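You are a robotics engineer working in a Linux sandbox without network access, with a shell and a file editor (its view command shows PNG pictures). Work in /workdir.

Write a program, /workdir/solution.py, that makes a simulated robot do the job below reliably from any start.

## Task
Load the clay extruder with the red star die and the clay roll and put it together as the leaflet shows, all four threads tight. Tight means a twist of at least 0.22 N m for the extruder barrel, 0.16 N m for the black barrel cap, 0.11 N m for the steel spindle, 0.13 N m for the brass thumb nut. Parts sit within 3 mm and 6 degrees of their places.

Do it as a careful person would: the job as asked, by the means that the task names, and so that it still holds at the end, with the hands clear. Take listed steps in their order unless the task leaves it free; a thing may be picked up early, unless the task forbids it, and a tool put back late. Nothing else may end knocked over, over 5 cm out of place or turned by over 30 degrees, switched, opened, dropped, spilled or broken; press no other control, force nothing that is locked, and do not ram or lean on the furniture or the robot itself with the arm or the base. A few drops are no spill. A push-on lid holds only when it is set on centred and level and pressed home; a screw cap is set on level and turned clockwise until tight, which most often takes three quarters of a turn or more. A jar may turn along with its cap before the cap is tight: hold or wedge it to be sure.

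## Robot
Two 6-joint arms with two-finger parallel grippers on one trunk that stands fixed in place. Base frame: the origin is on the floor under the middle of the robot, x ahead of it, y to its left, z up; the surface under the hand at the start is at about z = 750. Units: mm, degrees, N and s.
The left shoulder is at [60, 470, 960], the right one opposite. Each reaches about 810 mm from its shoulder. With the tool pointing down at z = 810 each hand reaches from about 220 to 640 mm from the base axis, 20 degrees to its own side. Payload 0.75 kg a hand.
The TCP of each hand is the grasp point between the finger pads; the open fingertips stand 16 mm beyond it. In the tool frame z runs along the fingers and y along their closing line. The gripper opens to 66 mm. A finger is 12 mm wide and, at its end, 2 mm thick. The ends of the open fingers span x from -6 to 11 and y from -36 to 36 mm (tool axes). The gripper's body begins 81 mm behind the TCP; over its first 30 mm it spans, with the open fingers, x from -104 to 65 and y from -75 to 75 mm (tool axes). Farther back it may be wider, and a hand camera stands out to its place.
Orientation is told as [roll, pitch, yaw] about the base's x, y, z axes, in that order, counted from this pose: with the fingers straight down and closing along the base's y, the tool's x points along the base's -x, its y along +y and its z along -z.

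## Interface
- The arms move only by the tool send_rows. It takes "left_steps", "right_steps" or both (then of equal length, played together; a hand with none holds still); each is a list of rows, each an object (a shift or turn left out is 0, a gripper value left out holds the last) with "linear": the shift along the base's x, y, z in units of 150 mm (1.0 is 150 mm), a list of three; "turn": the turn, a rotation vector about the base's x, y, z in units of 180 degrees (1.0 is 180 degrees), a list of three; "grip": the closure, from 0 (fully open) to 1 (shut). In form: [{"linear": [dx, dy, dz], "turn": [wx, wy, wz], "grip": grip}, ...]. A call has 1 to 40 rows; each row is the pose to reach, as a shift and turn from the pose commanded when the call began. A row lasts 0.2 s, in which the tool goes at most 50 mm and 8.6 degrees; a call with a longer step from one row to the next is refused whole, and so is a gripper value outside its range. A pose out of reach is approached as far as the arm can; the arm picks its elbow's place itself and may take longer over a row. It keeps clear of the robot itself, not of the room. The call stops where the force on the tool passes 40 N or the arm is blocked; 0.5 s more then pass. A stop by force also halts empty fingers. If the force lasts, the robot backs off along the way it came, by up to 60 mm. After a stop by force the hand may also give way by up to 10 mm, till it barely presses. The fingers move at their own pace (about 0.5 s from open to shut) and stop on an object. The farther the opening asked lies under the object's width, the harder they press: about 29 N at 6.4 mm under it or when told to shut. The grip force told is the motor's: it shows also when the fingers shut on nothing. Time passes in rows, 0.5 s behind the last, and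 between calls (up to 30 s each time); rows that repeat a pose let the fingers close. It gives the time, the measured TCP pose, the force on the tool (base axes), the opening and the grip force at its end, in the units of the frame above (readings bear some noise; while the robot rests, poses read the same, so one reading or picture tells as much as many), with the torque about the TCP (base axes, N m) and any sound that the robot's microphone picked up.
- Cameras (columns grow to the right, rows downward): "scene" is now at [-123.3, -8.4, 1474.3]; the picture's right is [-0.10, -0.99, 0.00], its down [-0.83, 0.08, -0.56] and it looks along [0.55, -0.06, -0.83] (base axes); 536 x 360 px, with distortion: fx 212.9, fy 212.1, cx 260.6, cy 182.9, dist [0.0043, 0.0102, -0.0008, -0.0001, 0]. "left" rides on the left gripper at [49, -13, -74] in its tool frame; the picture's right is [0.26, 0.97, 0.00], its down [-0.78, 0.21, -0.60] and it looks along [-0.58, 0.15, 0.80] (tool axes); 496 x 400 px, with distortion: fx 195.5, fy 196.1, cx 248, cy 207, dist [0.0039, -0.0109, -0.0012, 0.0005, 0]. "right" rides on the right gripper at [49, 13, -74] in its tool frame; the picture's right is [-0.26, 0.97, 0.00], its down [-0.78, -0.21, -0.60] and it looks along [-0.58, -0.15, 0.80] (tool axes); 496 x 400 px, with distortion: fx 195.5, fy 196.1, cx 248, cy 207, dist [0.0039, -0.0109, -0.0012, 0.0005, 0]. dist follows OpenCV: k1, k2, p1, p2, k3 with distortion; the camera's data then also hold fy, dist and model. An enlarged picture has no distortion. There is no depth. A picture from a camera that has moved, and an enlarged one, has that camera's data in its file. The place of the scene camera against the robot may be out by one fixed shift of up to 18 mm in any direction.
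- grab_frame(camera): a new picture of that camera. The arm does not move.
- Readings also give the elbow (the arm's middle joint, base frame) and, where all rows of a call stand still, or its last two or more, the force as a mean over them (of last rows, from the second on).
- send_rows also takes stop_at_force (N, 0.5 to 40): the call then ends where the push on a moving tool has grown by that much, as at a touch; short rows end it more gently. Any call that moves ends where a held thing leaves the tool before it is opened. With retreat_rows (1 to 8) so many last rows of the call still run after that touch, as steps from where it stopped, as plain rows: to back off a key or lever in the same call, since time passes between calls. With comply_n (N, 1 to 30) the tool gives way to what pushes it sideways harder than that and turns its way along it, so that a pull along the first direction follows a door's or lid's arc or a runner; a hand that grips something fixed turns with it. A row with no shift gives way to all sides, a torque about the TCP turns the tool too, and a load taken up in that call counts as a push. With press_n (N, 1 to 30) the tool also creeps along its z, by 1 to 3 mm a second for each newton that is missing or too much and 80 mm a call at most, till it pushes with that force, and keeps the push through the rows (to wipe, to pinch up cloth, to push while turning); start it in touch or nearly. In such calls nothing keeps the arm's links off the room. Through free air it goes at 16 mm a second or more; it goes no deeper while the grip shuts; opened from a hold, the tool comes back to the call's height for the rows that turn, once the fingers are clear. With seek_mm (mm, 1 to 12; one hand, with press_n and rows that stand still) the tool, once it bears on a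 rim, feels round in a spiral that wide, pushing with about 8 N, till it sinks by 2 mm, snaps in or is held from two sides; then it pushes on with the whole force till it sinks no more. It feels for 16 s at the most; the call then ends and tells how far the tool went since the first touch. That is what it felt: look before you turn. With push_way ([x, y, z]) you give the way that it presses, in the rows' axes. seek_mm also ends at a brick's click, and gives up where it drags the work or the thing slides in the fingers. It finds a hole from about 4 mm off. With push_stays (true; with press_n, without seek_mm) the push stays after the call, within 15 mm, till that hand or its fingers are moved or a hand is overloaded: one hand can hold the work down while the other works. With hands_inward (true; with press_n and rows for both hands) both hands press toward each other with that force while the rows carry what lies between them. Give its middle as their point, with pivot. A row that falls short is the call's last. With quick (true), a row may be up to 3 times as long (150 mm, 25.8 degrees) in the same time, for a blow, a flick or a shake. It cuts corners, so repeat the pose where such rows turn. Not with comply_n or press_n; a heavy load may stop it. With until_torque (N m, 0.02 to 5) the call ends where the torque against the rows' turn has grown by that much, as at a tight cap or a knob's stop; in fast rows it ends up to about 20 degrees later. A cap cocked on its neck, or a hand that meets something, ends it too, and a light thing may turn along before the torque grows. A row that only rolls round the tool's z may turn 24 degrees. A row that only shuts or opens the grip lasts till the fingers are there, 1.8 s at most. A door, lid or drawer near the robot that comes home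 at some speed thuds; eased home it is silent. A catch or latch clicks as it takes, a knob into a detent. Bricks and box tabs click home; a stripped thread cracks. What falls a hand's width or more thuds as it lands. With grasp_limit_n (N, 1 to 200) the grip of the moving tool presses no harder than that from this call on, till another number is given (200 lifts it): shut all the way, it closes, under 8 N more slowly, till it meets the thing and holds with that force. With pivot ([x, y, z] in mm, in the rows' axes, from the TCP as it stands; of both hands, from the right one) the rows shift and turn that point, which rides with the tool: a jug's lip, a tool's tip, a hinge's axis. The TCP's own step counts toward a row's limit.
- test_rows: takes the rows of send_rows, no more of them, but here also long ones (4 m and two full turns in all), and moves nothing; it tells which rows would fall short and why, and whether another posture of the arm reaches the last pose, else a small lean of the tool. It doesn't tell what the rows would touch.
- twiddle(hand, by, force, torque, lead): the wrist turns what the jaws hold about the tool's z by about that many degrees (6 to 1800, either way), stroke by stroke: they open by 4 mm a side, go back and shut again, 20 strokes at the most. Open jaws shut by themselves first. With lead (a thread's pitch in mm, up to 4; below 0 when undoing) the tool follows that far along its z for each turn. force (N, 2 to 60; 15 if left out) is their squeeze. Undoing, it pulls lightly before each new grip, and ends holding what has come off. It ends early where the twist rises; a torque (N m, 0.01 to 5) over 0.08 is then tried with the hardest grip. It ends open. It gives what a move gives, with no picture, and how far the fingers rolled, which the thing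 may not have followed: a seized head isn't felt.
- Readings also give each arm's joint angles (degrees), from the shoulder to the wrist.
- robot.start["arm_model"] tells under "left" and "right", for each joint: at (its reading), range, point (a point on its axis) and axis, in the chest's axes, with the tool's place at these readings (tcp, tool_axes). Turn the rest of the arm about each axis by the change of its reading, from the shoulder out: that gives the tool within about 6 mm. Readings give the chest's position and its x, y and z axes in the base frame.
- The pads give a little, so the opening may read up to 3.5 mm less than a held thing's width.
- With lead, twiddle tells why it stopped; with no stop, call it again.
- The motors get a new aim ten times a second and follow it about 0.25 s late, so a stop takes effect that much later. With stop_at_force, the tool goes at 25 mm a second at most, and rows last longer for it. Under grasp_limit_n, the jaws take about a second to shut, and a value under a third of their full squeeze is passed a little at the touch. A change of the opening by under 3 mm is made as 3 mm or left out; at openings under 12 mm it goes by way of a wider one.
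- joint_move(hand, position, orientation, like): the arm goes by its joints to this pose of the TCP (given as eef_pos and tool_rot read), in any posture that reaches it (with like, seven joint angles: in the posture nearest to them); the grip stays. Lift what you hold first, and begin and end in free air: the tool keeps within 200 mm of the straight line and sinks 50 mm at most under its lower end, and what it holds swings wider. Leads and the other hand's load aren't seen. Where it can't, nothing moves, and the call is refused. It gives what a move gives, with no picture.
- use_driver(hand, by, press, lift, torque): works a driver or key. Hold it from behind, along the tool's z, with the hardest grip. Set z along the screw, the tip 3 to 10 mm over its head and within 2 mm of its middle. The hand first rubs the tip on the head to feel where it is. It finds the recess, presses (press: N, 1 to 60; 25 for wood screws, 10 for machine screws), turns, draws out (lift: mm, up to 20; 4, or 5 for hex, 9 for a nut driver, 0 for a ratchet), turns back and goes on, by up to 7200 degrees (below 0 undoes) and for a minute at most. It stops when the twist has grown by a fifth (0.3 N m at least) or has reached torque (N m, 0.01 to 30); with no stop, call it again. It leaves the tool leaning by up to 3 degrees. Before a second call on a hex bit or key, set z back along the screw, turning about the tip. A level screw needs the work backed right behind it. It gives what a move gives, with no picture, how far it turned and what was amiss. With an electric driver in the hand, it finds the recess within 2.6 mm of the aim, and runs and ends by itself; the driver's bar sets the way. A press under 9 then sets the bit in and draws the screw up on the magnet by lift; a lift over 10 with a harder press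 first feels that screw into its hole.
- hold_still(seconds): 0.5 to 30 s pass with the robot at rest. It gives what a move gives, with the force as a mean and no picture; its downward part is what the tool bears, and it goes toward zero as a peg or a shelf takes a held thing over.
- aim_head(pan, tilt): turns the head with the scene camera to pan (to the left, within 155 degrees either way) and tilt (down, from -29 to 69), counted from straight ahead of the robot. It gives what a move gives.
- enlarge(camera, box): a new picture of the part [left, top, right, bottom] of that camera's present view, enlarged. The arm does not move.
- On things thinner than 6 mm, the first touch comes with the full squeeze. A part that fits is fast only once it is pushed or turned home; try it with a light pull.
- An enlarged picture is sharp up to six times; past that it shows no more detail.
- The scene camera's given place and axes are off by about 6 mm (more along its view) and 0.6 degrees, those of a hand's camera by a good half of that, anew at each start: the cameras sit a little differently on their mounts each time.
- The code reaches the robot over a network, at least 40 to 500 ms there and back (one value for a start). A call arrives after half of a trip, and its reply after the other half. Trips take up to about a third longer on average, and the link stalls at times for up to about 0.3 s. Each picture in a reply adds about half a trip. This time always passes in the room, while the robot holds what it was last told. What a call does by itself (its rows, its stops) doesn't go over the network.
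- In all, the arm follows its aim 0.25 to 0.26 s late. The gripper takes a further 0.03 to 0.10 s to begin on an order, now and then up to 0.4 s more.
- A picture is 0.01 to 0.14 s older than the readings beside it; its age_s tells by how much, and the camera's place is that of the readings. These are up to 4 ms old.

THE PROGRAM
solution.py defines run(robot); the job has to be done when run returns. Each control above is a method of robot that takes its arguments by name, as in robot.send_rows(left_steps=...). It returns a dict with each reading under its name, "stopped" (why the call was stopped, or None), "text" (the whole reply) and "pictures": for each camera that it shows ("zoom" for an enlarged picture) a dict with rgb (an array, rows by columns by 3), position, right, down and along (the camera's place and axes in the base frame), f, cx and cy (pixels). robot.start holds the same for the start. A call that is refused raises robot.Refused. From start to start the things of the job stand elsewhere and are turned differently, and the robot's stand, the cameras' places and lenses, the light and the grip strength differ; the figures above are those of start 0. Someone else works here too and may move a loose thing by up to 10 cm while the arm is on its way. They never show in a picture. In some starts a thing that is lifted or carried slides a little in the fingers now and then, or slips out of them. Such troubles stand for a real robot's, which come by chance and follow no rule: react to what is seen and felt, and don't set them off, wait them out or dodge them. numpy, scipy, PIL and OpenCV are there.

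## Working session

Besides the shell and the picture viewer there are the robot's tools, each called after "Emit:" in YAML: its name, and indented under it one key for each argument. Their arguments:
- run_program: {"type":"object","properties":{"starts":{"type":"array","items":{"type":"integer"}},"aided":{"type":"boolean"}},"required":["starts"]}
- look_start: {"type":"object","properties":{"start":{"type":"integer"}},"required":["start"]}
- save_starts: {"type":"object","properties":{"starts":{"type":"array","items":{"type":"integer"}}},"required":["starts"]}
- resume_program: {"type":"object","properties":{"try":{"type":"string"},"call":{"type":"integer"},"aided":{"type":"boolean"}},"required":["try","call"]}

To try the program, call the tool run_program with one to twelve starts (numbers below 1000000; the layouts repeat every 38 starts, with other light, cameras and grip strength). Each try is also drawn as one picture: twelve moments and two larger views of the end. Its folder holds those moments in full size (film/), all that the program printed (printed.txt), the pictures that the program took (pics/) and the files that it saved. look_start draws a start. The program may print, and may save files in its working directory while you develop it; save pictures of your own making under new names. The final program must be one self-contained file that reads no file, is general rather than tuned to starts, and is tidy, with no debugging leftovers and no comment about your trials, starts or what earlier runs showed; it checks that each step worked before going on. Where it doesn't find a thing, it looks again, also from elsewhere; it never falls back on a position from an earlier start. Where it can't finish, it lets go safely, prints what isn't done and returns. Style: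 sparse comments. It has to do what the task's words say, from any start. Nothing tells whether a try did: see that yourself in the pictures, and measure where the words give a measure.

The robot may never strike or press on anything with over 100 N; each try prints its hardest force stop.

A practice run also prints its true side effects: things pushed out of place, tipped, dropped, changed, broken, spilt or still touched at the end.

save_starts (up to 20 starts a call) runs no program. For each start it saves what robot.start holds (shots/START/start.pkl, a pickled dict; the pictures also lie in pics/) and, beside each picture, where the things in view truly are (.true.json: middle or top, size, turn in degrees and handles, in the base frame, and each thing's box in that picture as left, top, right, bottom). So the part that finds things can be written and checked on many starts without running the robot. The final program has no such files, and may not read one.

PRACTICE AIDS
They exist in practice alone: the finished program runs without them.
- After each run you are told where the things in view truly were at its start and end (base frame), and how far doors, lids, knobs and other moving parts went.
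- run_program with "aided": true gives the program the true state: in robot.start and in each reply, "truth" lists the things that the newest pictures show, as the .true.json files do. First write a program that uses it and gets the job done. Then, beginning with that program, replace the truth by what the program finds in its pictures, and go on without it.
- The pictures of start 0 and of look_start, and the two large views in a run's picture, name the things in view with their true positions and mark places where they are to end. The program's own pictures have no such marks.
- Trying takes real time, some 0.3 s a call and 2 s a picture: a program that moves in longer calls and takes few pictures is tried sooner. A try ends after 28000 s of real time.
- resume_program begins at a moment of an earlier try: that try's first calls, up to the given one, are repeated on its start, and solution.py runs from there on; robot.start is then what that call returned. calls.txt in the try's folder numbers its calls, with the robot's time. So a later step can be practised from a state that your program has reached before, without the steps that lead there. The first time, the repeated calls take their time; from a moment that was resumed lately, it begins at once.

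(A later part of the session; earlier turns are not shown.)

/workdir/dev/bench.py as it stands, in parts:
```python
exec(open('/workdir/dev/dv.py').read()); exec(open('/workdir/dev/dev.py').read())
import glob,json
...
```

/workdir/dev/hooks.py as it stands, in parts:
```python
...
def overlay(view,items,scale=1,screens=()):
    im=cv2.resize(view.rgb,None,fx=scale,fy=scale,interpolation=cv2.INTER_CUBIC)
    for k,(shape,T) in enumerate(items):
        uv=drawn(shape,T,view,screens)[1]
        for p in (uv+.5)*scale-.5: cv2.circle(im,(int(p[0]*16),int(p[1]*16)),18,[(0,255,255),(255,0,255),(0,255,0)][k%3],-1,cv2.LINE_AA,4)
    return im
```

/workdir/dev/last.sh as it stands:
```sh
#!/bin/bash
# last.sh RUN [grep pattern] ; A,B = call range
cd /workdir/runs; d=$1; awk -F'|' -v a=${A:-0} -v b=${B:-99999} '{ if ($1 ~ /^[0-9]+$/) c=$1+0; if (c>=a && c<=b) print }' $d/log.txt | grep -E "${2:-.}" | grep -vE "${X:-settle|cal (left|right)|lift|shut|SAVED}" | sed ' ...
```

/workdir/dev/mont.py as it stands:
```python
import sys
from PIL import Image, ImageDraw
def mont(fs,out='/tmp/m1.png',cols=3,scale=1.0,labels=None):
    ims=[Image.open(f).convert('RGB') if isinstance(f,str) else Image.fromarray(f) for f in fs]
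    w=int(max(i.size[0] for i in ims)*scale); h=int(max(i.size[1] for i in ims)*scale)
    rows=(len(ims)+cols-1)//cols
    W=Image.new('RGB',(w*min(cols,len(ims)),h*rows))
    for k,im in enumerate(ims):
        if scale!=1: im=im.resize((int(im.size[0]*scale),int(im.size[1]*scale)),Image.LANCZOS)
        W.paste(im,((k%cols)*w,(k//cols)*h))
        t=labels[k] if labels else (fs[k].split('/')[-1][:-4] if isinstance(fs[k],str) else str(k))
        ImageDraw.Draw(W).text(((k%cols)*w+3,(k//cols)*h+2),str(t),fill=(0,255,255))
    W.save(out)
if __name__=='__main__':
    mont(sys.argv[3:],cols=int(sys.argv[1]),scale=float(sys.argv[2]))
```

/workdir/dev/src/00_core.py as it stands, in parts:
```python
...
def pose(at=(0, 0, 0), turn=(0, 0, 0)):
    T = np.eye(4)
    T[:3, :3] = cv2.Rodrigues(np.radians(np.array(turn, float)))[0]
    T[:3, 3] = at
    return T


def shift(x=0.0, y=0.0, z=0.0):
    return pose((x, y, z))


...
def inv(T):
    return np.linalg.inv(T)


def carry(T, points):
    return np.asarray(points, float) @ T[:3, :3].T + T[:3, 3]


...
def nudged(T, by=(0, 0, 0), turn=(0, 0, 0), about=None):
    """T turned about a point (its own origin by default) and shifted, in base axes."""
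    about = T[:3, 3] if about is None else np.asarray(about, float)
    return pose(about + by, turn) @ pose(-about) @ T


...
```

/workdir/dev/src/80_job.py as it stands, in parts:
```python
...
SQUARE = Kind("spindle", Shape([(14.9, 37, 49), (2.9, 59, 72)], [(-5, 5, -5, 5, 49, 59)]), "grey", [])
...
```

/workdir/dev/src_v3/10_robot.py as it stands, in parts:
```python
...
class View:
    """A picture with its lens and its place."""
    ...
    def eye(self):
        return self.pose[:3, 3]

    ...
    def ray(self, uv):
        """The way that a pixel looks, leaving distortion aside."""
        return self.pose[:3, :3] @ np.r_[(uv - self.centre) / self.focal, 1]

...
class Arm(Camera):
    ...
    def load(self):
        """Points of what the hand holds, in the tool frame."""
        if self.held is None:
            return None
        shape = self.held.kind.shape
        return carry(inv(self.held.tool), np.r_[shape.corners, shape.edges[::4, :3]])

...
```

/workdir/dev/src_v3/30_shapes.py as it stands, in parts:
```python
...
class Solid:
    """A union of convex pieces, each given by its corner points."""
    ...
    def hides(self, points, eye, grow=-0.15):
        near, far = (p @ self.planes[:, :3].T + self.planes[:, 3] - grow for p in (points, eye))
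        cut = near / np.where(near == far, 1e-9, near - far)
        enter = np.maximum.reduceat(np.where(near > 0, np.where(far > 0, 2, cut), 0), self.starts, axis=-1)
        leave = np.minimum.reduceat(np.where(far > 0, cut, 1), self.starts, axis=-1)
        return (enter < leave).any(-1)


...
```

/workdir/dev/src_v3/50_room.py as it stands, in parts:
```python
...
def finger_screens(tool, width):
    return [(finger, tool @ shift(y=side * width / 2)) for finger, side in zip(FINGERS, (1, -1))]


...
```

View /tmp/m1.png

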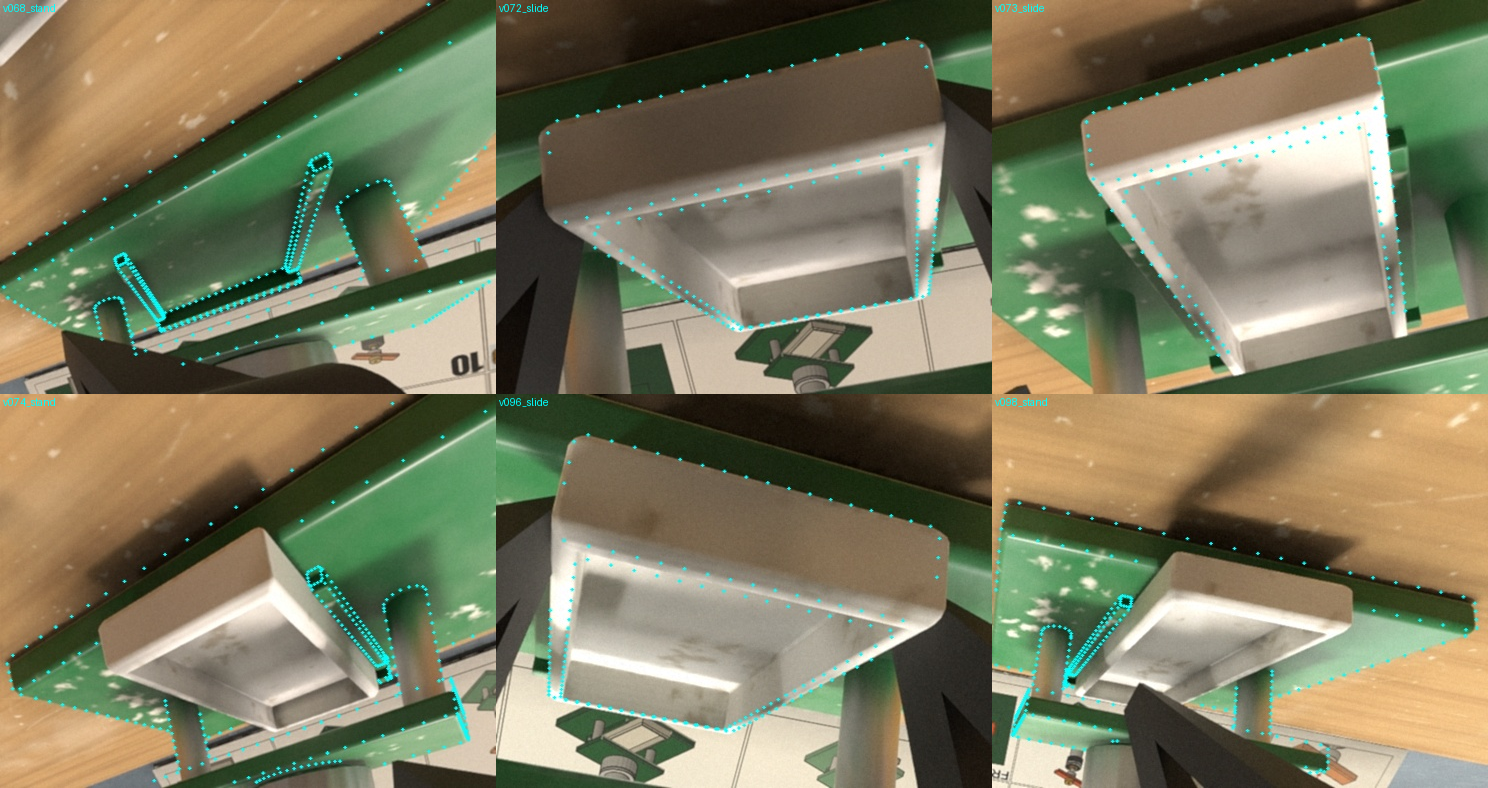

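```bash
cd /workdir/dev; cat dv.py; cat > lk.py <<'EOF'
exec(open('/workdir/dev/dv.py').read()); exec(open('/workdir/dev/dev.py').read())
import glob,collections
def dumps(pat='034_*',kind=None):
    for f in sorted(glob.glob(f'/workdir/runs/{pat}/v*.pkl')):
        if kind is None or glob.glob(f[:-4]+'_'+kind+'.jpg'): yield f
def short(f): p=f.split('/'); return p[-2].replace('_start','s')+'v'+p[-1][1:4]
def mode(d):
    a,k=d[4],d[5]
    if k.get('in_hand'): return 'hand'
    if len(a)>2: return 'axis' if a[1][0]==0.2 else 'insp'
    return 'sight' if a[0]==12 else 'other'
EOF
cat > /tmp/a.py <<'EOF'
exec(open('/workdir/dev/lk.py').read())
D=collections.defaultdict(list)
for f in dumps():
    d=load(f); D[(d[2].name+('Q' if d[2] is SQUARE else ''),mode(d))].append(d[6])
for k in sorted(D): print(k,len(D[k]),np.percentile(D[k],[0,10,25,50,75,100]).round(2))
EOF
python3 /tmp/a.py
```

```text
import os
os.makedirs('/tmp/dv',exist_ok=True); _cwd=os.getcwd(); os.chdir('/tmp/dv')
exec(''.join(open(f).read() for f in sorted(__import__('glob').glob('/workdir/dev/src/*.py')))); exec(open('/workdir/dev/hooks.py').read()); os.chdir(_cwd)
import sys; sys.path.insert(0,"/workdir/dev")
from mont import mont
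('barrel', 'axis') 49 [0.57 0.64 0.66 0.72 0.77 0.88]
('barrel', 'hand') 41 [0.6  0.73 0.79 0.88 0.9  0.96]
('barrel', 'insp') 12 [0.57 0.63 0.68 0.77 0.9  0.98]
('barrel', 'sight') 18 [0.64 0.68 0.7  0.74 0.79 0.96]
('barrel cap', 'axis') 37 [0.55 0.73 0.79 0.83 0.86 0.95]
('barrel cap', 'hand') 33 [0.76 0.86 0.9  0.92 0.96 0.98]
('barrel cap', 'insp') 11 [0.76 0.82 0.87 0.88 0.89 0.92]
('barrel cap', 'sight') 11 [0.81 0.82 0.84 0.85 0.86 0.89]
('catch slide', 'hand') 108 [0.52 0.63 0.68 0.75 0.79 0.97]
('catch slide', 'insp') 21 [0.39 0.56 0.6  0.64 0.72 0.79]
('catch slide', 'sight') 24 [0.38 0.65 0.68 0.72 0.74 0.87]
('clay roll', 'hand') 37 [0.87 0.94 0.96 0.99 0.99 1.  ]
('clay roll', 'sight') 12 [0.55 0.77 0.9  0.94 0.97 0.99]
('handle bar', 'hand') 71 [0.55 0.63 0.75 0.82 0.87 0.99]
('handle bar', 'insp') 28 [0.48 0.58 0.67 0.75 0.8  0.91]
('handle bar', 'other') 7 [0.   0.29 0.49 0.6  0.61 0.71]
('handle bar', 'sight') 30 [0.48 0.53 0.6  0.72 0.85 0.98]
('piston', 'hand') 35 [0.   0.65 0.83 0.92 0.97 1.  ]
('piston', 'insp') 13 [0.56 0.6  0.64 0.7  1.   1.  ]
('piston', 'sight') 15 [0.81 0.89 0.9  0.93 0.96 0.98]
('red star die', 'axis') 13 [0.   0.68 0.76 0.87 0.98 1.  ]
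('red star die', 'hand') 57 [0.59 0.65 0.96 1.   1.   1.  ]
('red star die', 'insp') 12 [0.92 0.94 0.97 0.99 1.   1.  ]
('red star die', 'sight') 15 [0.64 0.76 0.95 0.98 1.   1.  ]
('spindle', 'axis') 56 [0.43 0.67 0.7  0.74 0.79 0.95]
('spindle', 'hand') 33 [0.68 0.72 0.79 0.84 0.87 0.94]
('spindle', 'insp') 12 [0.6  0.64 0.72 0.77 0.81 0.94]
('spindle', 'sight') 11 [0.56 0.57 0.6  0.63 0.7  0.73]
('spindleQ', 'other') 34 [0.72 0.77 0.79 0.83 0.85 0.93]
('stand', 'axis') 53 [0.38 0.56 0.59 0.63 0.68 0.8 ]
('thumb nut', 'axis') 10 [0.8  0.81 0.81 0.94 0.98 1.  ]
('thumb nut', 'hand') 31 [0.82 0.91 0.96 1.   1.   1.  ]
('thumb nut', 'insp') 10 [0.78 0.86 0.88 0.93 0.96 0.97]
('thumb nut', 'sight') 28 [0.47 0.55 0.68 0.8  0.88 0.98]
```

```bash
cd /workdir/dev; cat mont.py; cat >> lk.py <<'EOF'
def show(items,cols=5,scale=0.6,out='/tmp/m1.png'):
    """items: (view,[(shape,T)],screens,label)"""
    ims=[]
    for v,it,sc,label in items:
        im=overlay(v,it,screens=sc)[...,::-1].copy()
        im=cv2.resize(im,(int(496*scale),int(400*scale)),interpolation=cv2.INTER_AREA)
        cv2.putText(im,label,(3,13),0,0.42,(0,0,0),3); cv2.putText(im,label,(3,13),0,0.42,(255,255,255),1); ims.append(im)
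    while len(ims)%cols: ims.append(0*ims[0])
    cv2.imwrite(out,np.vstack([np.hstack(ims[i:i+cols]) for i in range(0,len(ims),cols)]))
EOF
cat > /tmp/a.py <<'EOF'
exec(open('/workdir/dev/lk.py').read())
L=[]
for f in dumps(kind='bar'):
    d=load(f)
    if mode(d) in('insp','other') : L.append((d[6],f,d))
L.sort(key=first)
show([(d[0],[(d[2].shape,d[7])],d[1],f'{short(f)[3:]} {mode(d)} {s:.2f}') for s,f,d in L[:16]],4,0.75)
EOF
python3 /tmp/a.py
```

```text
import sys
from PIL import Image, ImageDraw
def mont(fs,out='/tmp/m1.png',cols=3,scale=1.0,labels=None):
    ims=[Image.open(f).convert('RGB') if isinstance(f,str) else Image.fromarray(f) for f in fs]
    w=int(max(i.size[0] for i in ims)*scale); h=int(max(i.size[1] for i in ims)*scale)
    rows=(len(ims)+cols-1)//cols
    W=Image.new('RGB',(w*min(cols,len(ims)),h*rows))
    for k,im in enumerate(ims):
        if scale!=1: im=im.resize((int(im.size[0]*scale),int(im.size[1]*scale)),Image.LANCZOS)
        W.paste(im,((k%cols)*w,(k//cols)*h))
        t=labels[k] if labels else (fs[k].split('/')[-1][:-4] if isinstance(fs[k],str) else str(k))
        ImageDraw.Draw(W).text(((k%cols)*w+3,(k//cols)*h+2),str(t),fill=(0,255,255))
    W.save(out)
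if __name__=='__main__':
    mont(sys.argv[3:],cols=int(sys.argv[1]),scale=float(sys.argv[2]))
```

View /tmp/m1.png

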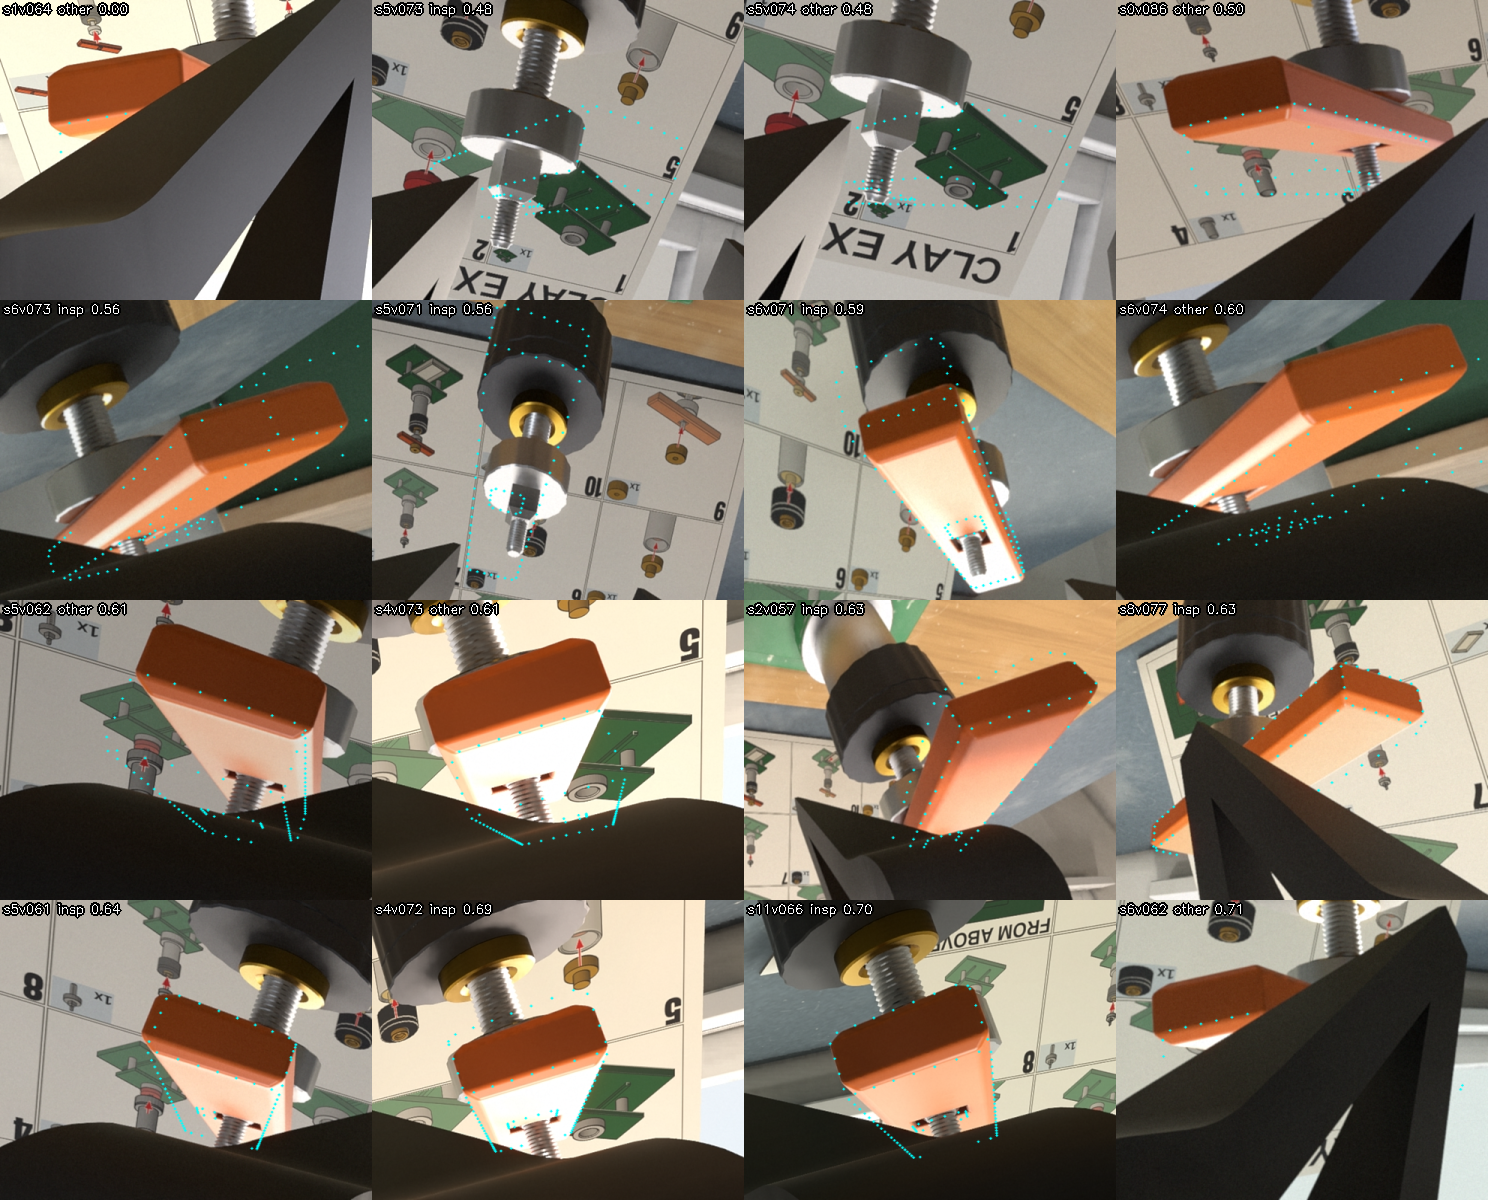

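```bash
cd /workdir/dev; for s in 4 12; do echo "== $s"; A=$(grep "plan handle" ../runs/034_start$s/log.txt | head -1 | sed 's/|.*//') B=$(grep "SAVED bar$" ../runs/034_start$s/log.txt | head -1 | sed 's/|.*//') X="settle|cal (left|right)|lift|shut|SAVED|down [2-9]|down 1[0-4]" W=130 N=70 ./last.sh 034_start$s; done
```

```text
== 4
661|1231 plan handle bar 14.5 4.4 right -52 [-39.4 0. 18.2] None
665|1243 look v64 handle bar 0.6 [0. 0. 0.8] [-4. 2.2 -0.3]
673|1253 look v65 handle bar 0.7 [0.8 0.8 -0.6] [0. 0.4 -0.1]
673|1253 placing 1.5 [59.9 32.2 70.6 -49.5 46.2 68.3]
679|1261 look v66 spindle 0.7 [0. 0. -0.] [3. 3.3 -0.]
681|1262 look v67 spindle 0.8 [0. 0. 0.1] [-0. 0.2 -0.1]
685|1266 look v68 handle bar 0.7 [0.2 0.1 0.7] [0.7 2.2 -0.3]
688|1270 over [0.0 0.0 23.7] [0.3 0.0 -0.1]
689|1272 down 0 [-0.8 -0.1 15.6] [0.0 0.2 -0.1] [-0.2 1.8 3.6]
690|1273 down 0 [-0.8 0.7 10.6] [0.1 0. 0.2] [-0.2 3. 4.6]
691|1275 down 0 [-0.9 0.8 8.0] [0.0 -0.3 0.0] [-0.2 5.1 8.9]
692|1276 down 0 [-1. 1.2 5.7] [0.0 -0.3 0.2] [-2.6 1.3 7.1]
693|1278 down 0 [-1.2 1.3 5.5] [0.3 -0.1 0.0] [-3.8 -2.5 7.5]
694|1282 down 1 [-2.5 1.3 -0.6] [-0.2 0.2 -0.1] [6.9 15.2 -0.9]
697|1284 look v69 handle bar 0.7 [2.2 -7.9 -0.1] [1.8 -0.8 3.3]
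698|1284 rest [1.4 -1.2 2.0] 7.7 T(-1,0) z208-235 yaw-164 tilt8
703|1291 look v70 handle bar 0.7 [0.3 -0.5 -1.] [1.6 -1.6 0.7]
706|1294 look v71 barrel cap 0.7 [-0. -0. -0.] [2.1 1.3 0.3]
708|1296 look v72 handle bar 0.6 [0. 0.1 -1.] [-2.3 -2.6 0.2]
709|1296 inspect 0.6 [-2.9 -1.9 0.2] T(0,0) z213-225 yaw-165 tilt0
711|1298 look v73 handle bar 0.6 [0.1 -0.1 3.4] [15.8 7.3 0.1]
711|1298 perched? 0.6 [17.2 2.6 10.0]
711|1298 TROUBLE the handle bar is not seated put_in/inspect Trouble
survey sta0.83[4] nut1.2 die1.2 sli1.0 die1.03
723|1305 plan handle bar 10.6 4.4 right -40 [-23.8 0. 19.4] None
727|1314 look v75 handle bar 0.4 [0.8 -0.2 -3.6] [-16. -9.8 -0.9]
730|1317 look v76 handle bar 0.5 [0.5 1. -0.7] [1.1 -0.2 -0.2]
739|1329 look v77 handle bar 0.5 [0. -0.9 0.3] [0.3 1.8 0.1]
739|1329 placing 1.5 [56.1 41.2 48.5 -27.8 61.4 47.6]
742|1332 look v78 spindle 0.7 [-0. -0. -0.] [-0.5 -1.6 0.]
744|1333 look v79 spindle 0.8 [0. -0. -1.3] [1.4 -0.5 -0.2]
749|1338 look v80 handle bar 0.5 [0. -0.6 0.4] [0.2 0.3 0.5]
751|1341 over [-0.0 -0.5 26.3] [-0.1 0.1 -0.2]
752|1342 down 0 [-0.9 0.6 19.3] [0.0 0.1 -0.] [13.6 19.8 2.8]
753|1344 down 0 [-0.0 0.9 17.6] [0.5 -0.0 0.0] [11.5 18.1 3.5]
754|1345 down 0 [-0.7 1.4 14.4] [0.2 -0.4 0.2] [11.1 14.5 2.8]
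755|1346 down 0 [-0.2 1.6 11.5] [0.4 -0.3 0.3] [11.9 18.2 2.4]
756|1348 down 0 [0.1 1.7 8.7] [0.4 -0.3 0.4] [1.7 2. 4.8]
757|1349 down 0 [-0.1 2.3 8.6] [0.4 -0.9 0.4] [5.6 9.2 9.1]
758|1353 down 1 [0.3 1.3 8.6] [0.8 -0.3 -0.2] [12.9 19.7 3.1]
772|1423 down 15 [-1.1 0.0 9.4] [0.7 -0.7 0.1] [13.5 19. 1.5]
775|1425 look v81 handle bar 0.5 [-1.1 0.5 -0.1] [0.2 -0.2 -0.4]
776|1425 rest [-1.0 0.1 11.1] 0.0 T(-1,0) z215-227 yaw-163 tilt1
777|1427 placing 1.4 [56.2 40.7 49.7 -28.2 60.8 50.0]
781|1431 look v82 spindle 0.7 [0. -0. 0.] [-2.7 -0.5 -0.1]
783|1433 look v83 spindle 0.8 [0. -0. 1.3] [1.4 -0.3 -0.1]
788|1438 look v84 handle bar 0.6 [0.1 -1.4 0.9] [0.9 0.4 0.1]
795|1446 over [0.6 0.3 27.3] [0.3 0.2 0.3]
796|1448 down 0 [0.5 0.1 18.9] [0.0 0. 0.1] [14.1 19. 3.1]
797|1449 down 0 [1.3 0.1 18.0] [0.3 -0.5 0.1] [12.7 17. 3.6]
798|1453 down 1 [1.1 -0.4 15.5] [0.1 0.1 -0.4] [12.8 18.9 2.9]
799|1454 down 0 [0.5 1. 13.9] [0.3 -0.2 0.1] [11.4 15.5 3.]
800|1456 down 0 [1.2 1.6 8.7] [0.1 -0.5 0.4] [3.7 4.1 4.8]
801|1457 down 0 [1.5 1.6 8.3] [0.5 -0.6 0.3] [9.2 13.9 6.8]
802|1461 down 1 [1.6 1.4 8.6] [0.7 -0.4 -0.5] [13.4 19.4 3.1]
816|1531 down 15 [-0.8 0.3 9.2] [0.8 -0.5 0.1] [13.7 19.1 2.1]
819|1533 look v85 handle bar 0.5 [-0.3 0.5 0.4] [-0.5 0.1 0.1]
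820|1533 rest [-1.3 0.7 9.3] 0.6 T(0,0) z213-225 yaw-162 tilt1
821|1536 placing 1.4 [56.1 40.2 50.3 -27.2 60.9 49.7]
825|1539 look v86 spindle 0.7 [0. -0. 0.] [-2.1 -0.1 -0.1]
827|1541 look v87 spindle 0.9 [0. -0. 1.2] [-0.2 0. -0.1]
832|1546 look v88 handle bar 0.5 [-0. -0.5 0.4] [0.5 0.4 -0.3]
833|1547 over [-0.0 -0.3 26.3] [-0.2 0.0 -0.0]
834|1549 down 0 [-0.1 0.3 19.5] [0.0 0.1 0.3] [13.2 17.8 2.9]
835|1550 down 0 [1.1 0.3 15.2] [0.2 -0.2 -0.1] [12.5 18.5 3.7]
836|1551 down 0 [0.9 0.6 11.2] [0.1 -0.5 0.0] [10.5 12.9 4.7]
837|1553 down 0 [1.6 1.3 8.0] [0.4 -0.3 0.2] [5. 9.4 9.5]
838|1554 down 0 [1.5 1.4 8.0] [0.5 -0.6 0.2] [6.2 9.2 10.]
839|1558 down 1 [1.5 0.7 8.2] [0.9 -0.4 -0.4] [12. 18.2 2.4]
853|1628 down 15 [-1. 0.5 9.] [0.7 -0.4 0.3] [12.3 19.2 3.]
== 12
570|898 plan handle bar 10.5 8.4 left -40 [-23.8 0. 19.4] None
574|905 look v56 handle bar 0.8 [-1.4 -2.6 0.2] [1. 3.5 -2.5]
584|916 look v57 handle bar 0.8 [-0.5 -0.8 0.9] [0.1 -1.6 -0.5]
584|916 placing 1.9 [34.1 42.4 46.0 28.7 62.7 -47.3]
587|919 look v58 spindle 0.7 [0. 0. 0.] [0.1 0.6 -0.2]
589|920 look v59 spindle 0.7 [0. 0. 0.1] [0. -0.2 -0.5]
593|924 look v60 handle bar 0.8 [-0.7 -0.3 -0.3] [-0. -1.2 -1.]
595|926 over [-0.2 0.7 26.2] [0.2 0.1 -0.0]
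596|927 down 0 [-0.1 0.0 17.9] [0.2 0.0 -0.3] [20.9 -14.2 2.8]
597|928 down 0 [-0.0 0.1 11.1] [0.1 -0.1 -0.3] [19.6 -13.7 2.8]
598|929 down 0 [-0.2 0.3 8.8] [-0.2 -0.1 0.1] [18.6 -11.7 4.8]
599|931 down 0 [-0.3 0.4 8.6] [-0.3 -0.5 -0.0] [15.8 -10. 4.7]
600|935 down 1 [-0.6 0.6 8.3] [-0.2 -0.2 -0.2] [17. -10.3 3.7]
614|1002 down 15 [1.4 -0.0 8.9] [-0.0 -0.3 0.0] [16.7 -10.3 5.2]
617|1005 look v61 handle bar 0.8 [-1.8 -0.2 -0.9] [-0.3 -0.3 0.7]
618|1005 rest [0.8 0.9 9.8] 1.9 T(2,-1) z222-236 yaw106 tilt1
619|1006 placing 2.7 [34.7 43.3 43.1 25.4 65.2 -43.6]
622|1009 look v62 spindle 0.8 [0. 0. 0.] [0.4 -0.5 -0.1]
624|1010 look v63 spindle 0.8 [0. 0. 2.8] [0. 0. 0.]
628|1013 look v64 handle bar 0.7 [2.6 0.7 -0.] [0.3 -0.6 0.8]
632|1018 over [-0.3 0.1 28.1] [0.1 0.0 -0.0]
633|1019 down 0 [0.2 0.0 21.1] [0.2 -0. 0.1] [17.9 -11.8 3.4]
634|1020 down 0 [-0.2 0.0 13.8] [0.3 0.1 -0.1] [18.1 -13.3 3.9]
635|1021 down 0 [-0.3 0.2 10.1] [-0.0 -0.1 -0.1] [15.8 -12.4 4.3]
636|1022 down 0 [0.2 0.1 9.9] [-0.3 -0.1 -0.0] [7.7 -3.1 11.]
637|1026 down 1 [0.1 0.5 9.5] [-0.0 -0.3 -0.2] [16. -8.9 2.9]
651|1094 down 15 [1.8 -0.6 11.1] [-0.2 -0.5 0.1] [15.3 -7.7 4.5]
654|1096 look v65 handle bar 0.8 [0. -0.3 -0.3] [0.4 -1.4 -0.9]
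655|1096 rest [2.5 1.4 10.3] 1.0 T(2,-1) z223-236 yaw109 tilt1
656|1097 placing 1.4 [34.7 39.6 51.2 27.1 58.2 -43.4]
659|1099 look v66 spindle 0.7 [0. 0. 0.] [0.2 -0.4 -0.]
661|1101 look v67 spindle 0.7 [0. 0. -0.4] [0.2 0.1 0.1]
665|1104 look v68 handle bar 0.9 [-0.2 1. 0.1] [0.3 -1.3 0.1]
667|1106 over [-0.7 0.0 25.7] [0.2 0.1 -0.4]
668|1107 down 0 [-0.1 1.0 19.1] [0.0 -0.2 0.0] [18.2 -12.8 3.7]
669|1108 down 0 [0.1 1.0 11.6] [0.3 0.1 0.1] [2.7 -1.7 4.]
670|1110 down 0 [0.0 -0.4 9.8] [-0.3 -0.3 -0.1] [14.9 -11. 3.]
671|1111 down 0 [0.3 -1.3 9.0] [-0.6 -0.3 0.0] [3.1 -2.5 6.9]
672|1115 down 1 [-0.9 -1.1 9.1] [-0.4 -0.6 -0.1] [16.6 -11.3 2.3]
679|1145 down 0 [0.5 -0.4 8.2] [-0.7 -0.4 0.0] [5.2 -4.1 10.6]
680|1149 down 1 [0.0 -0.2 8.1] [-0.1 -0.3 -0.1] [17.1 -11.6 3.7]
694|1216 down 15 [1.4 -0.5 8.2] [-0.0 -0.4 0.1] [15.2 -8. 2.9]
697|1218 look v69 handle bar 0.7 [-3.2 -0.9 -0.] [0.1 0. 1.5]
698|1218 rest [1.4 1.2 9.9] 3.5 T(1,0) z219-239 yaw109 tilt4
699|1220 TROUBLE the handle bar does not go in put_in Trouble
705|1229 look v70 handle bar 0.7 [-0.6 -0.1 -1.6] [0.8 1.1 -0.7]
survey sta0.8 nut1.2 die1.2 die1.2 sli1.0 bar0.81
724|1245 plan handle bar 12.0 9.2 left -40 [-23.8 0. 19.4] None
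728|1254 look v72 handle bar 0.8 [-0. 0. 0.5] [0.9 -0.1 0.]
738|1264 look v73 handle bar 0.7 [0.6 -0.7 0.2] [0. 0.3 0.3]
738|1264 placing 1.7 [35.4 41.7 46.8 24.1 61.0 -42.1]
742|1270 look v74 spindle 0.7 [-0. 0. 0.] [-0.6 0.3 0.]
744|1272 look v75 spindle 0.9 [0. -0. 39.5] [0.5 0.2 -0.2]
749|1277 look v76 handle bar 0.7 [0.1 0. -0.1] [-0.7 0.5 -0.5]
753|1281 over [0.3 -0.0 26.3] [-0.1 -0.1 0.0]
754|1282 down 0 [-0.7 -0.5 18.0] [-0.0 0.1 -0.1] [9.4 -8.9 3.]
755|1283 down 0 [-0.7 -0.3 9.7] [-0.0 0.1 -0.1] [8.7 -8.5 2.5]
756|1285 down 0 [-0.0 -0.7 7.1] [-0.4 -0.3 -0.1] [0. -1.2 8.2]
757|1286 down 0 [-0.7 0.3 1.] [0.1 0.1 -0.1] [1.1 -0.7 3.4]
760|1288 look v77 handle bar 0.7 [-0.2 0.1 0.2] [0.2 0.1 -0.1]
761|1288 rest [-0.7 0.0 0.8] 0.2 T(0,0) z214-228 yaw148 tilt1
766|1294 look v78 handle bar 0.8 [0.1 0.2 0.3] [0.5 -0.1 0.2]
770|1297 look v79 barrel cap 0.8 [0. 0.1 0.] [1.1 0.7 0.2]
772|1299 look v80 handle bar 0.8 [-0.1 0.2 -0.1] [0.6 0.1 0.1]
773|1299 inspect 0.8 [0.5 0.3 0.1] T(0,0) z213-225 yaw148 tilt0
survey sta0.8 nut1.2 die1.2 die1.2 sli1.08
```

```bash
cd /workdir/dev; ls ../runs/034_start4/pics | wc -l; ls ../runs/034_start4/pics | grep -v json | grep -v zoom | grep -v scene | tail -30 | tr '\n' ' '; cat ../runs/034_start4/pics/$(ls ../runs/034_start4/pics | grep right | grep json | grep -v true | tail -1); sed -n 600,640p ../runs/034_start4/calls.txt | cut -c1-160
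```

```text
600
098_right.png 102_right.png 105_right.png 1078_left.png 1080_left.png 1082_left.png 1084_left.png 1086_left.png 1088_left.png 390_left.png 392_left.png 394_left.png 396_left.png 398_left.png 400_left.png 581_left.png 583_left.png 585_left.png 587_left.png 589_left.png 591_left.png 681_left.png 683_left.png 685_left.png 687_left.png 689_left.png 691_left.png 693_left.png 695_left.png 697_left.png {"position": [302.4, -142.6, 1002.5], "right": [-0.2996, 0.9526, 0.0531], "down": [0.5361, 0.122, 0.8353], "along": [0.7892, 0.2787, -0.5472], "f": 195.5, "cx": 248.0, "cy": 207.0, "fy": 196.1, "dist": [0.0039, -0.0109, -0.0012, 0.0005, 0], "model": "radial", "age_s": 0.114}600 1080.5 s joint_move
601 1081.8 s send_rows
602 1084.4 s joint_move
603 1085.6 s hold_still
604 1085.8 s enlarge
605 1087.2 s joint_move
606 1089.3 s send_rows
607 1090.4 s send_rows
608 1095.4 s send_rows
609 1102.5 s send_rows
610 1109.8 s send_rows
611 1117.2 s send_rows
612 1124.5 s send_rows
613 1131.9 s send_rows
614 1139.2 s send_rows
615 1146.6 s send_rows
616 1153.9 s send_rows
617 1161.3 s send_rows
618 1168.6 s send_rows
619 1176.0 s send_rows
620 1183.4 s send_rows
621 1190.8 s send_rows
622 1198.1 s send_rows
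623 1203.5 s send_rows
624 1203.7 s grab_frame
625 1205.3 s send_rows
626 1205.5 s grab_frame
627 1207.2 s send_rows
628 1207.4 s grab_frame
629 1209.1 s send_rows
630 1209.3 s grab_frame
631 1210.9 s send_rows
632 1211.1 s grab_frame
633 1212.7 s send_rows
634 1213.0 s grab_frame
635 1214.6 s send_rows
636 1214.8 s grab_frame
637 1216.5 s send_rows
638 1216.8 s grab_frame
639 1218.5 s send_rows
640 1218.7 s grab_frame
```

```bash
cd /workdir/dev; cat > /tmp/a.py <<'EOF'
exec(open('/workdir/dev/lk.py').read())
import json
d=load('/workdir/runs/034_start4/bar.pkl'); h=d[1]; L,R=h.arms
ims=[]
for name,arm,w in (('105_right',R,66),('697_left',L,26.5),('390_left',L,47.5)):
    j=json.load(open(f'/workdir/runs/034_start4/pics/{name}.json')); j['rgb']=cv2.imread(f'/workdir/runs/034_start4/pics/{name}.png')[...,::-1]
    v=View(j); v.pose=nudged(arm.mount,arm.errors[9:12],arm.errors[6:9])
    im=(255*(v.rgb/255.)**0.5).astype(np.uint8)
    for s,T in finger_screens(np.eye(4),w):
        yy,xx=np.indices(im.shape[:2]); rays=np.dstack([(np.dstack([xx,yy])-v.centre)/v.focal,np.ones(xx.shape)]).reshape(-1,3)@v.pose[:3,:3].T
        P=v.eye+rays*200
        m=s.hides(carry(inv(T),P),carry(inv(T),v.eye),0.8).reshape(xx.shape).astype(np.uint8)
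        cv2.drawContours(im,cv2.findContours(m,cv2.RETR_LIST,cv2.CHAIN_APPROX_NONE)[0],-1,(255,0,255),1)
    ims.append(im)
cv2.imwrite('/tmp/m1.png',np.hstack(ims)[...,::-1])
EOF
python3 /tmp/a.py
```

```text
(no output)
```

View /tmp/m1.png

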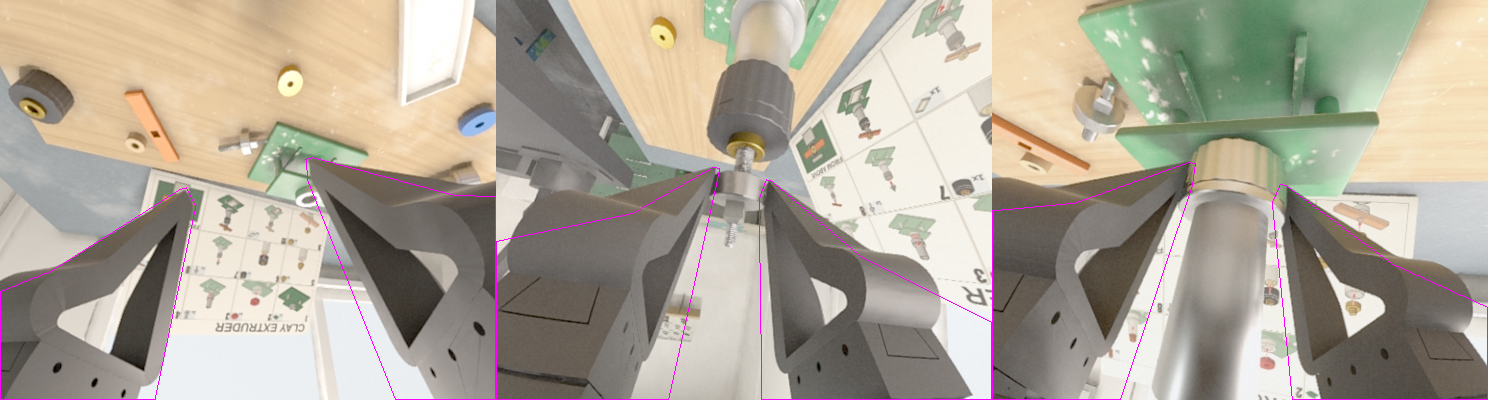

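```bash
cd /workdir/dev; cat > /tmp/a.py <<'EOF'
exec(open('/workdir/dev/lk.py').read())
import json
d=load('/workdir/runs/034_start4/bar.pkl'); h=d[1]; L,R=h.arms
lofts=eval(sys.argv[1])
F=[Solid([c*[1,s,1] for c in lofts]) for s in (1,-1)]
ims=[]
for name,arm,w in (('105_right',R,66),('697_left',L,26.5),('390_left',L,47.5),('1088_left',L,23.5)):
    j=json.load(open(f'/workdir/runs/034_start4/pics/{name}.json')); j['rgb']=cv2.imread(f'/workdir/runs/034_start4/pics/{name}.png')[...,::-1]
    v=View(j); v.pose=nudged(arm.mount,arm.errors[9:12],arm.errors[6:9])
    im=cv2.resize((255*(v.rgb/255.)**0.5).astype(np.uint8),None,fx=1.5,fy=1.5)
    for s,side in zip(F,(1,-1)):
        T=shift(y=side*w/2)
        yy,xx=np.indices(im.shape[:2])/1.5; rays=np.dstack([(np.dstack([xx,yy])-v.centre)/v.focal,np.ones(xx.shape)]).reshape(-1,3)@v.pose[:3,:3].T
        P=v.eye+rays*200
        m=s.hides(carry(inv(T),P),carry(inv(T),v.eye),0.8).reshape(xx.shape).astype(np.uint8)
        cv2.drawContours(im,cv2.findContours(m,cv2.RETR_LIST,cv2.CHAIN_APPROX_NONE)[0],-1,(255,0,255),1)
    ims.append(im[180:])
    if name=='697_left':
        for uv in ((444,300),(430,270),(410,255),(20,245),(35,210),(60,193)):
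            r=v.ray(np.array(uv,float)); print(uv,[(v.eye+r*(x-v.eye[0])/r[0]).round(0) for x in (-20,-13,0)])
cv2.imwrite('/tmp/m1.png',np.vstack([np.hstack(ims[:2]),np.hstack(ims[2:])])[...,::-1])
EOF
python3 /tmp/a.py "[loft((-3.5,8.5,0,2,16),(-11,20,0,11,-28)),loft((-11,20,0,11,-28),(-14,24,0,27,-42)),loft((-14,24,0,27,-42),(-19,42,0,27,-81))]"
```

```text
(444, 300) [array([-20., 121., -20.]), array([-13., 109., -25.]), array([  0.,  86., -35.])]
(430, 270) [array([-20., 131.,   2.]), array([-13., 118.,  -6.]), array([  0.,  93., -19.])]
(410, 255) [array([-20., 124.,  13.]), array([-13., 112.,   4.]), array([  0.,  88., -11.])]
(20, 245) [array([-20., -80., -26.]), array([-13., -73., -31.]), array([  0., -62., -40.])]
(35, 210) [array([-20., -89.,  -8.]), array([-13., -82., -14.]), array([  0., -68., -26.])]
(60, 193) [array([-20., -89.,   6.]), array([-13., -82.,  -2.]), array([  0., -68., -16.])]
```

View /tmp/m1.png

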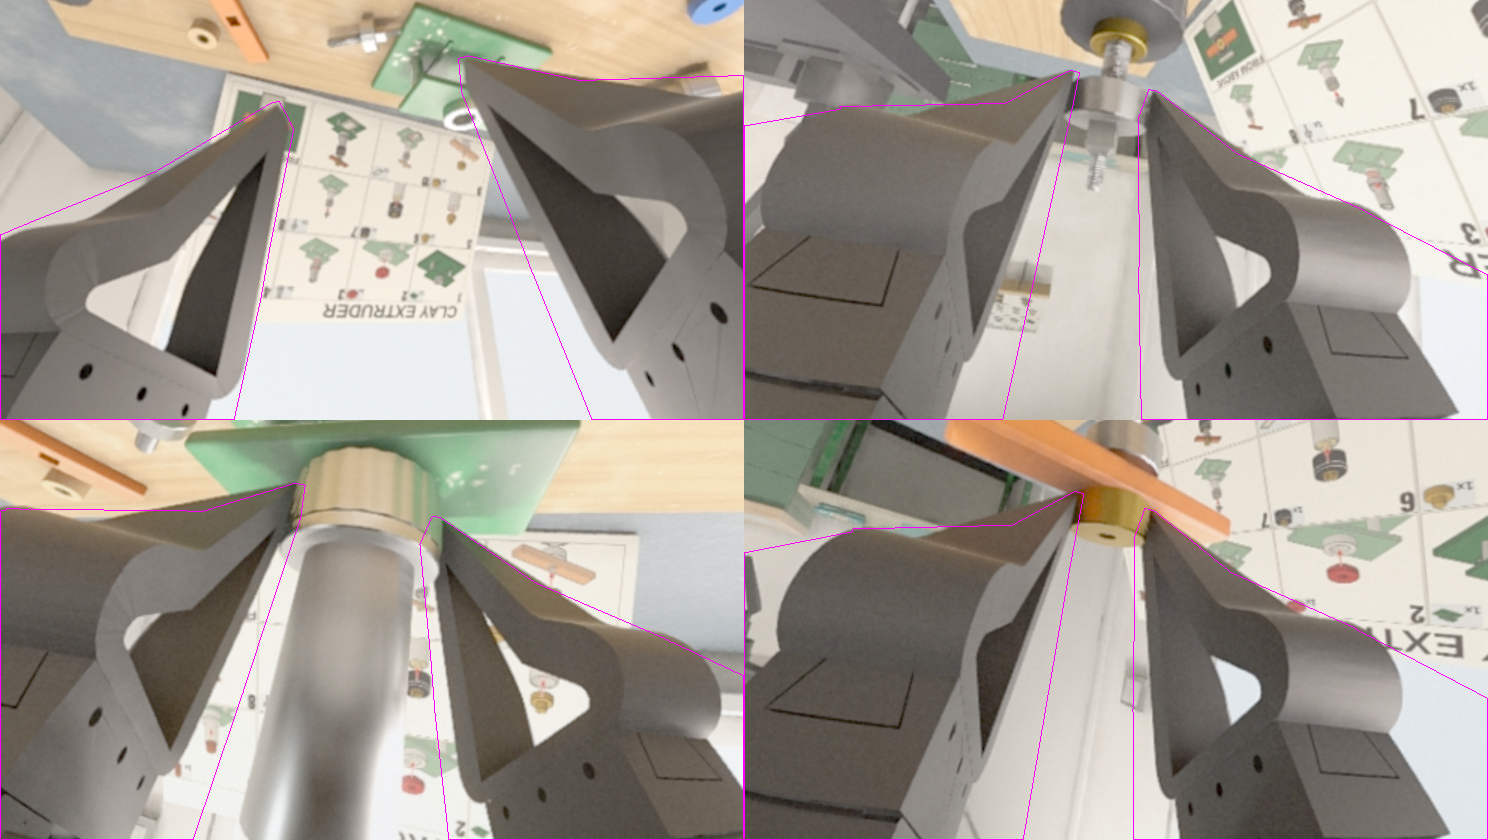

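```bash
cd /workdir/dev; python3 /tmp/a.py "[loft((-3.5,8.5,0,2,16),(-13,23,0,22,-43)),loft((-13,23,0,22,-43),(-19,38,0,25,-81))]" >/dev/null
```

```text
(no output)
```

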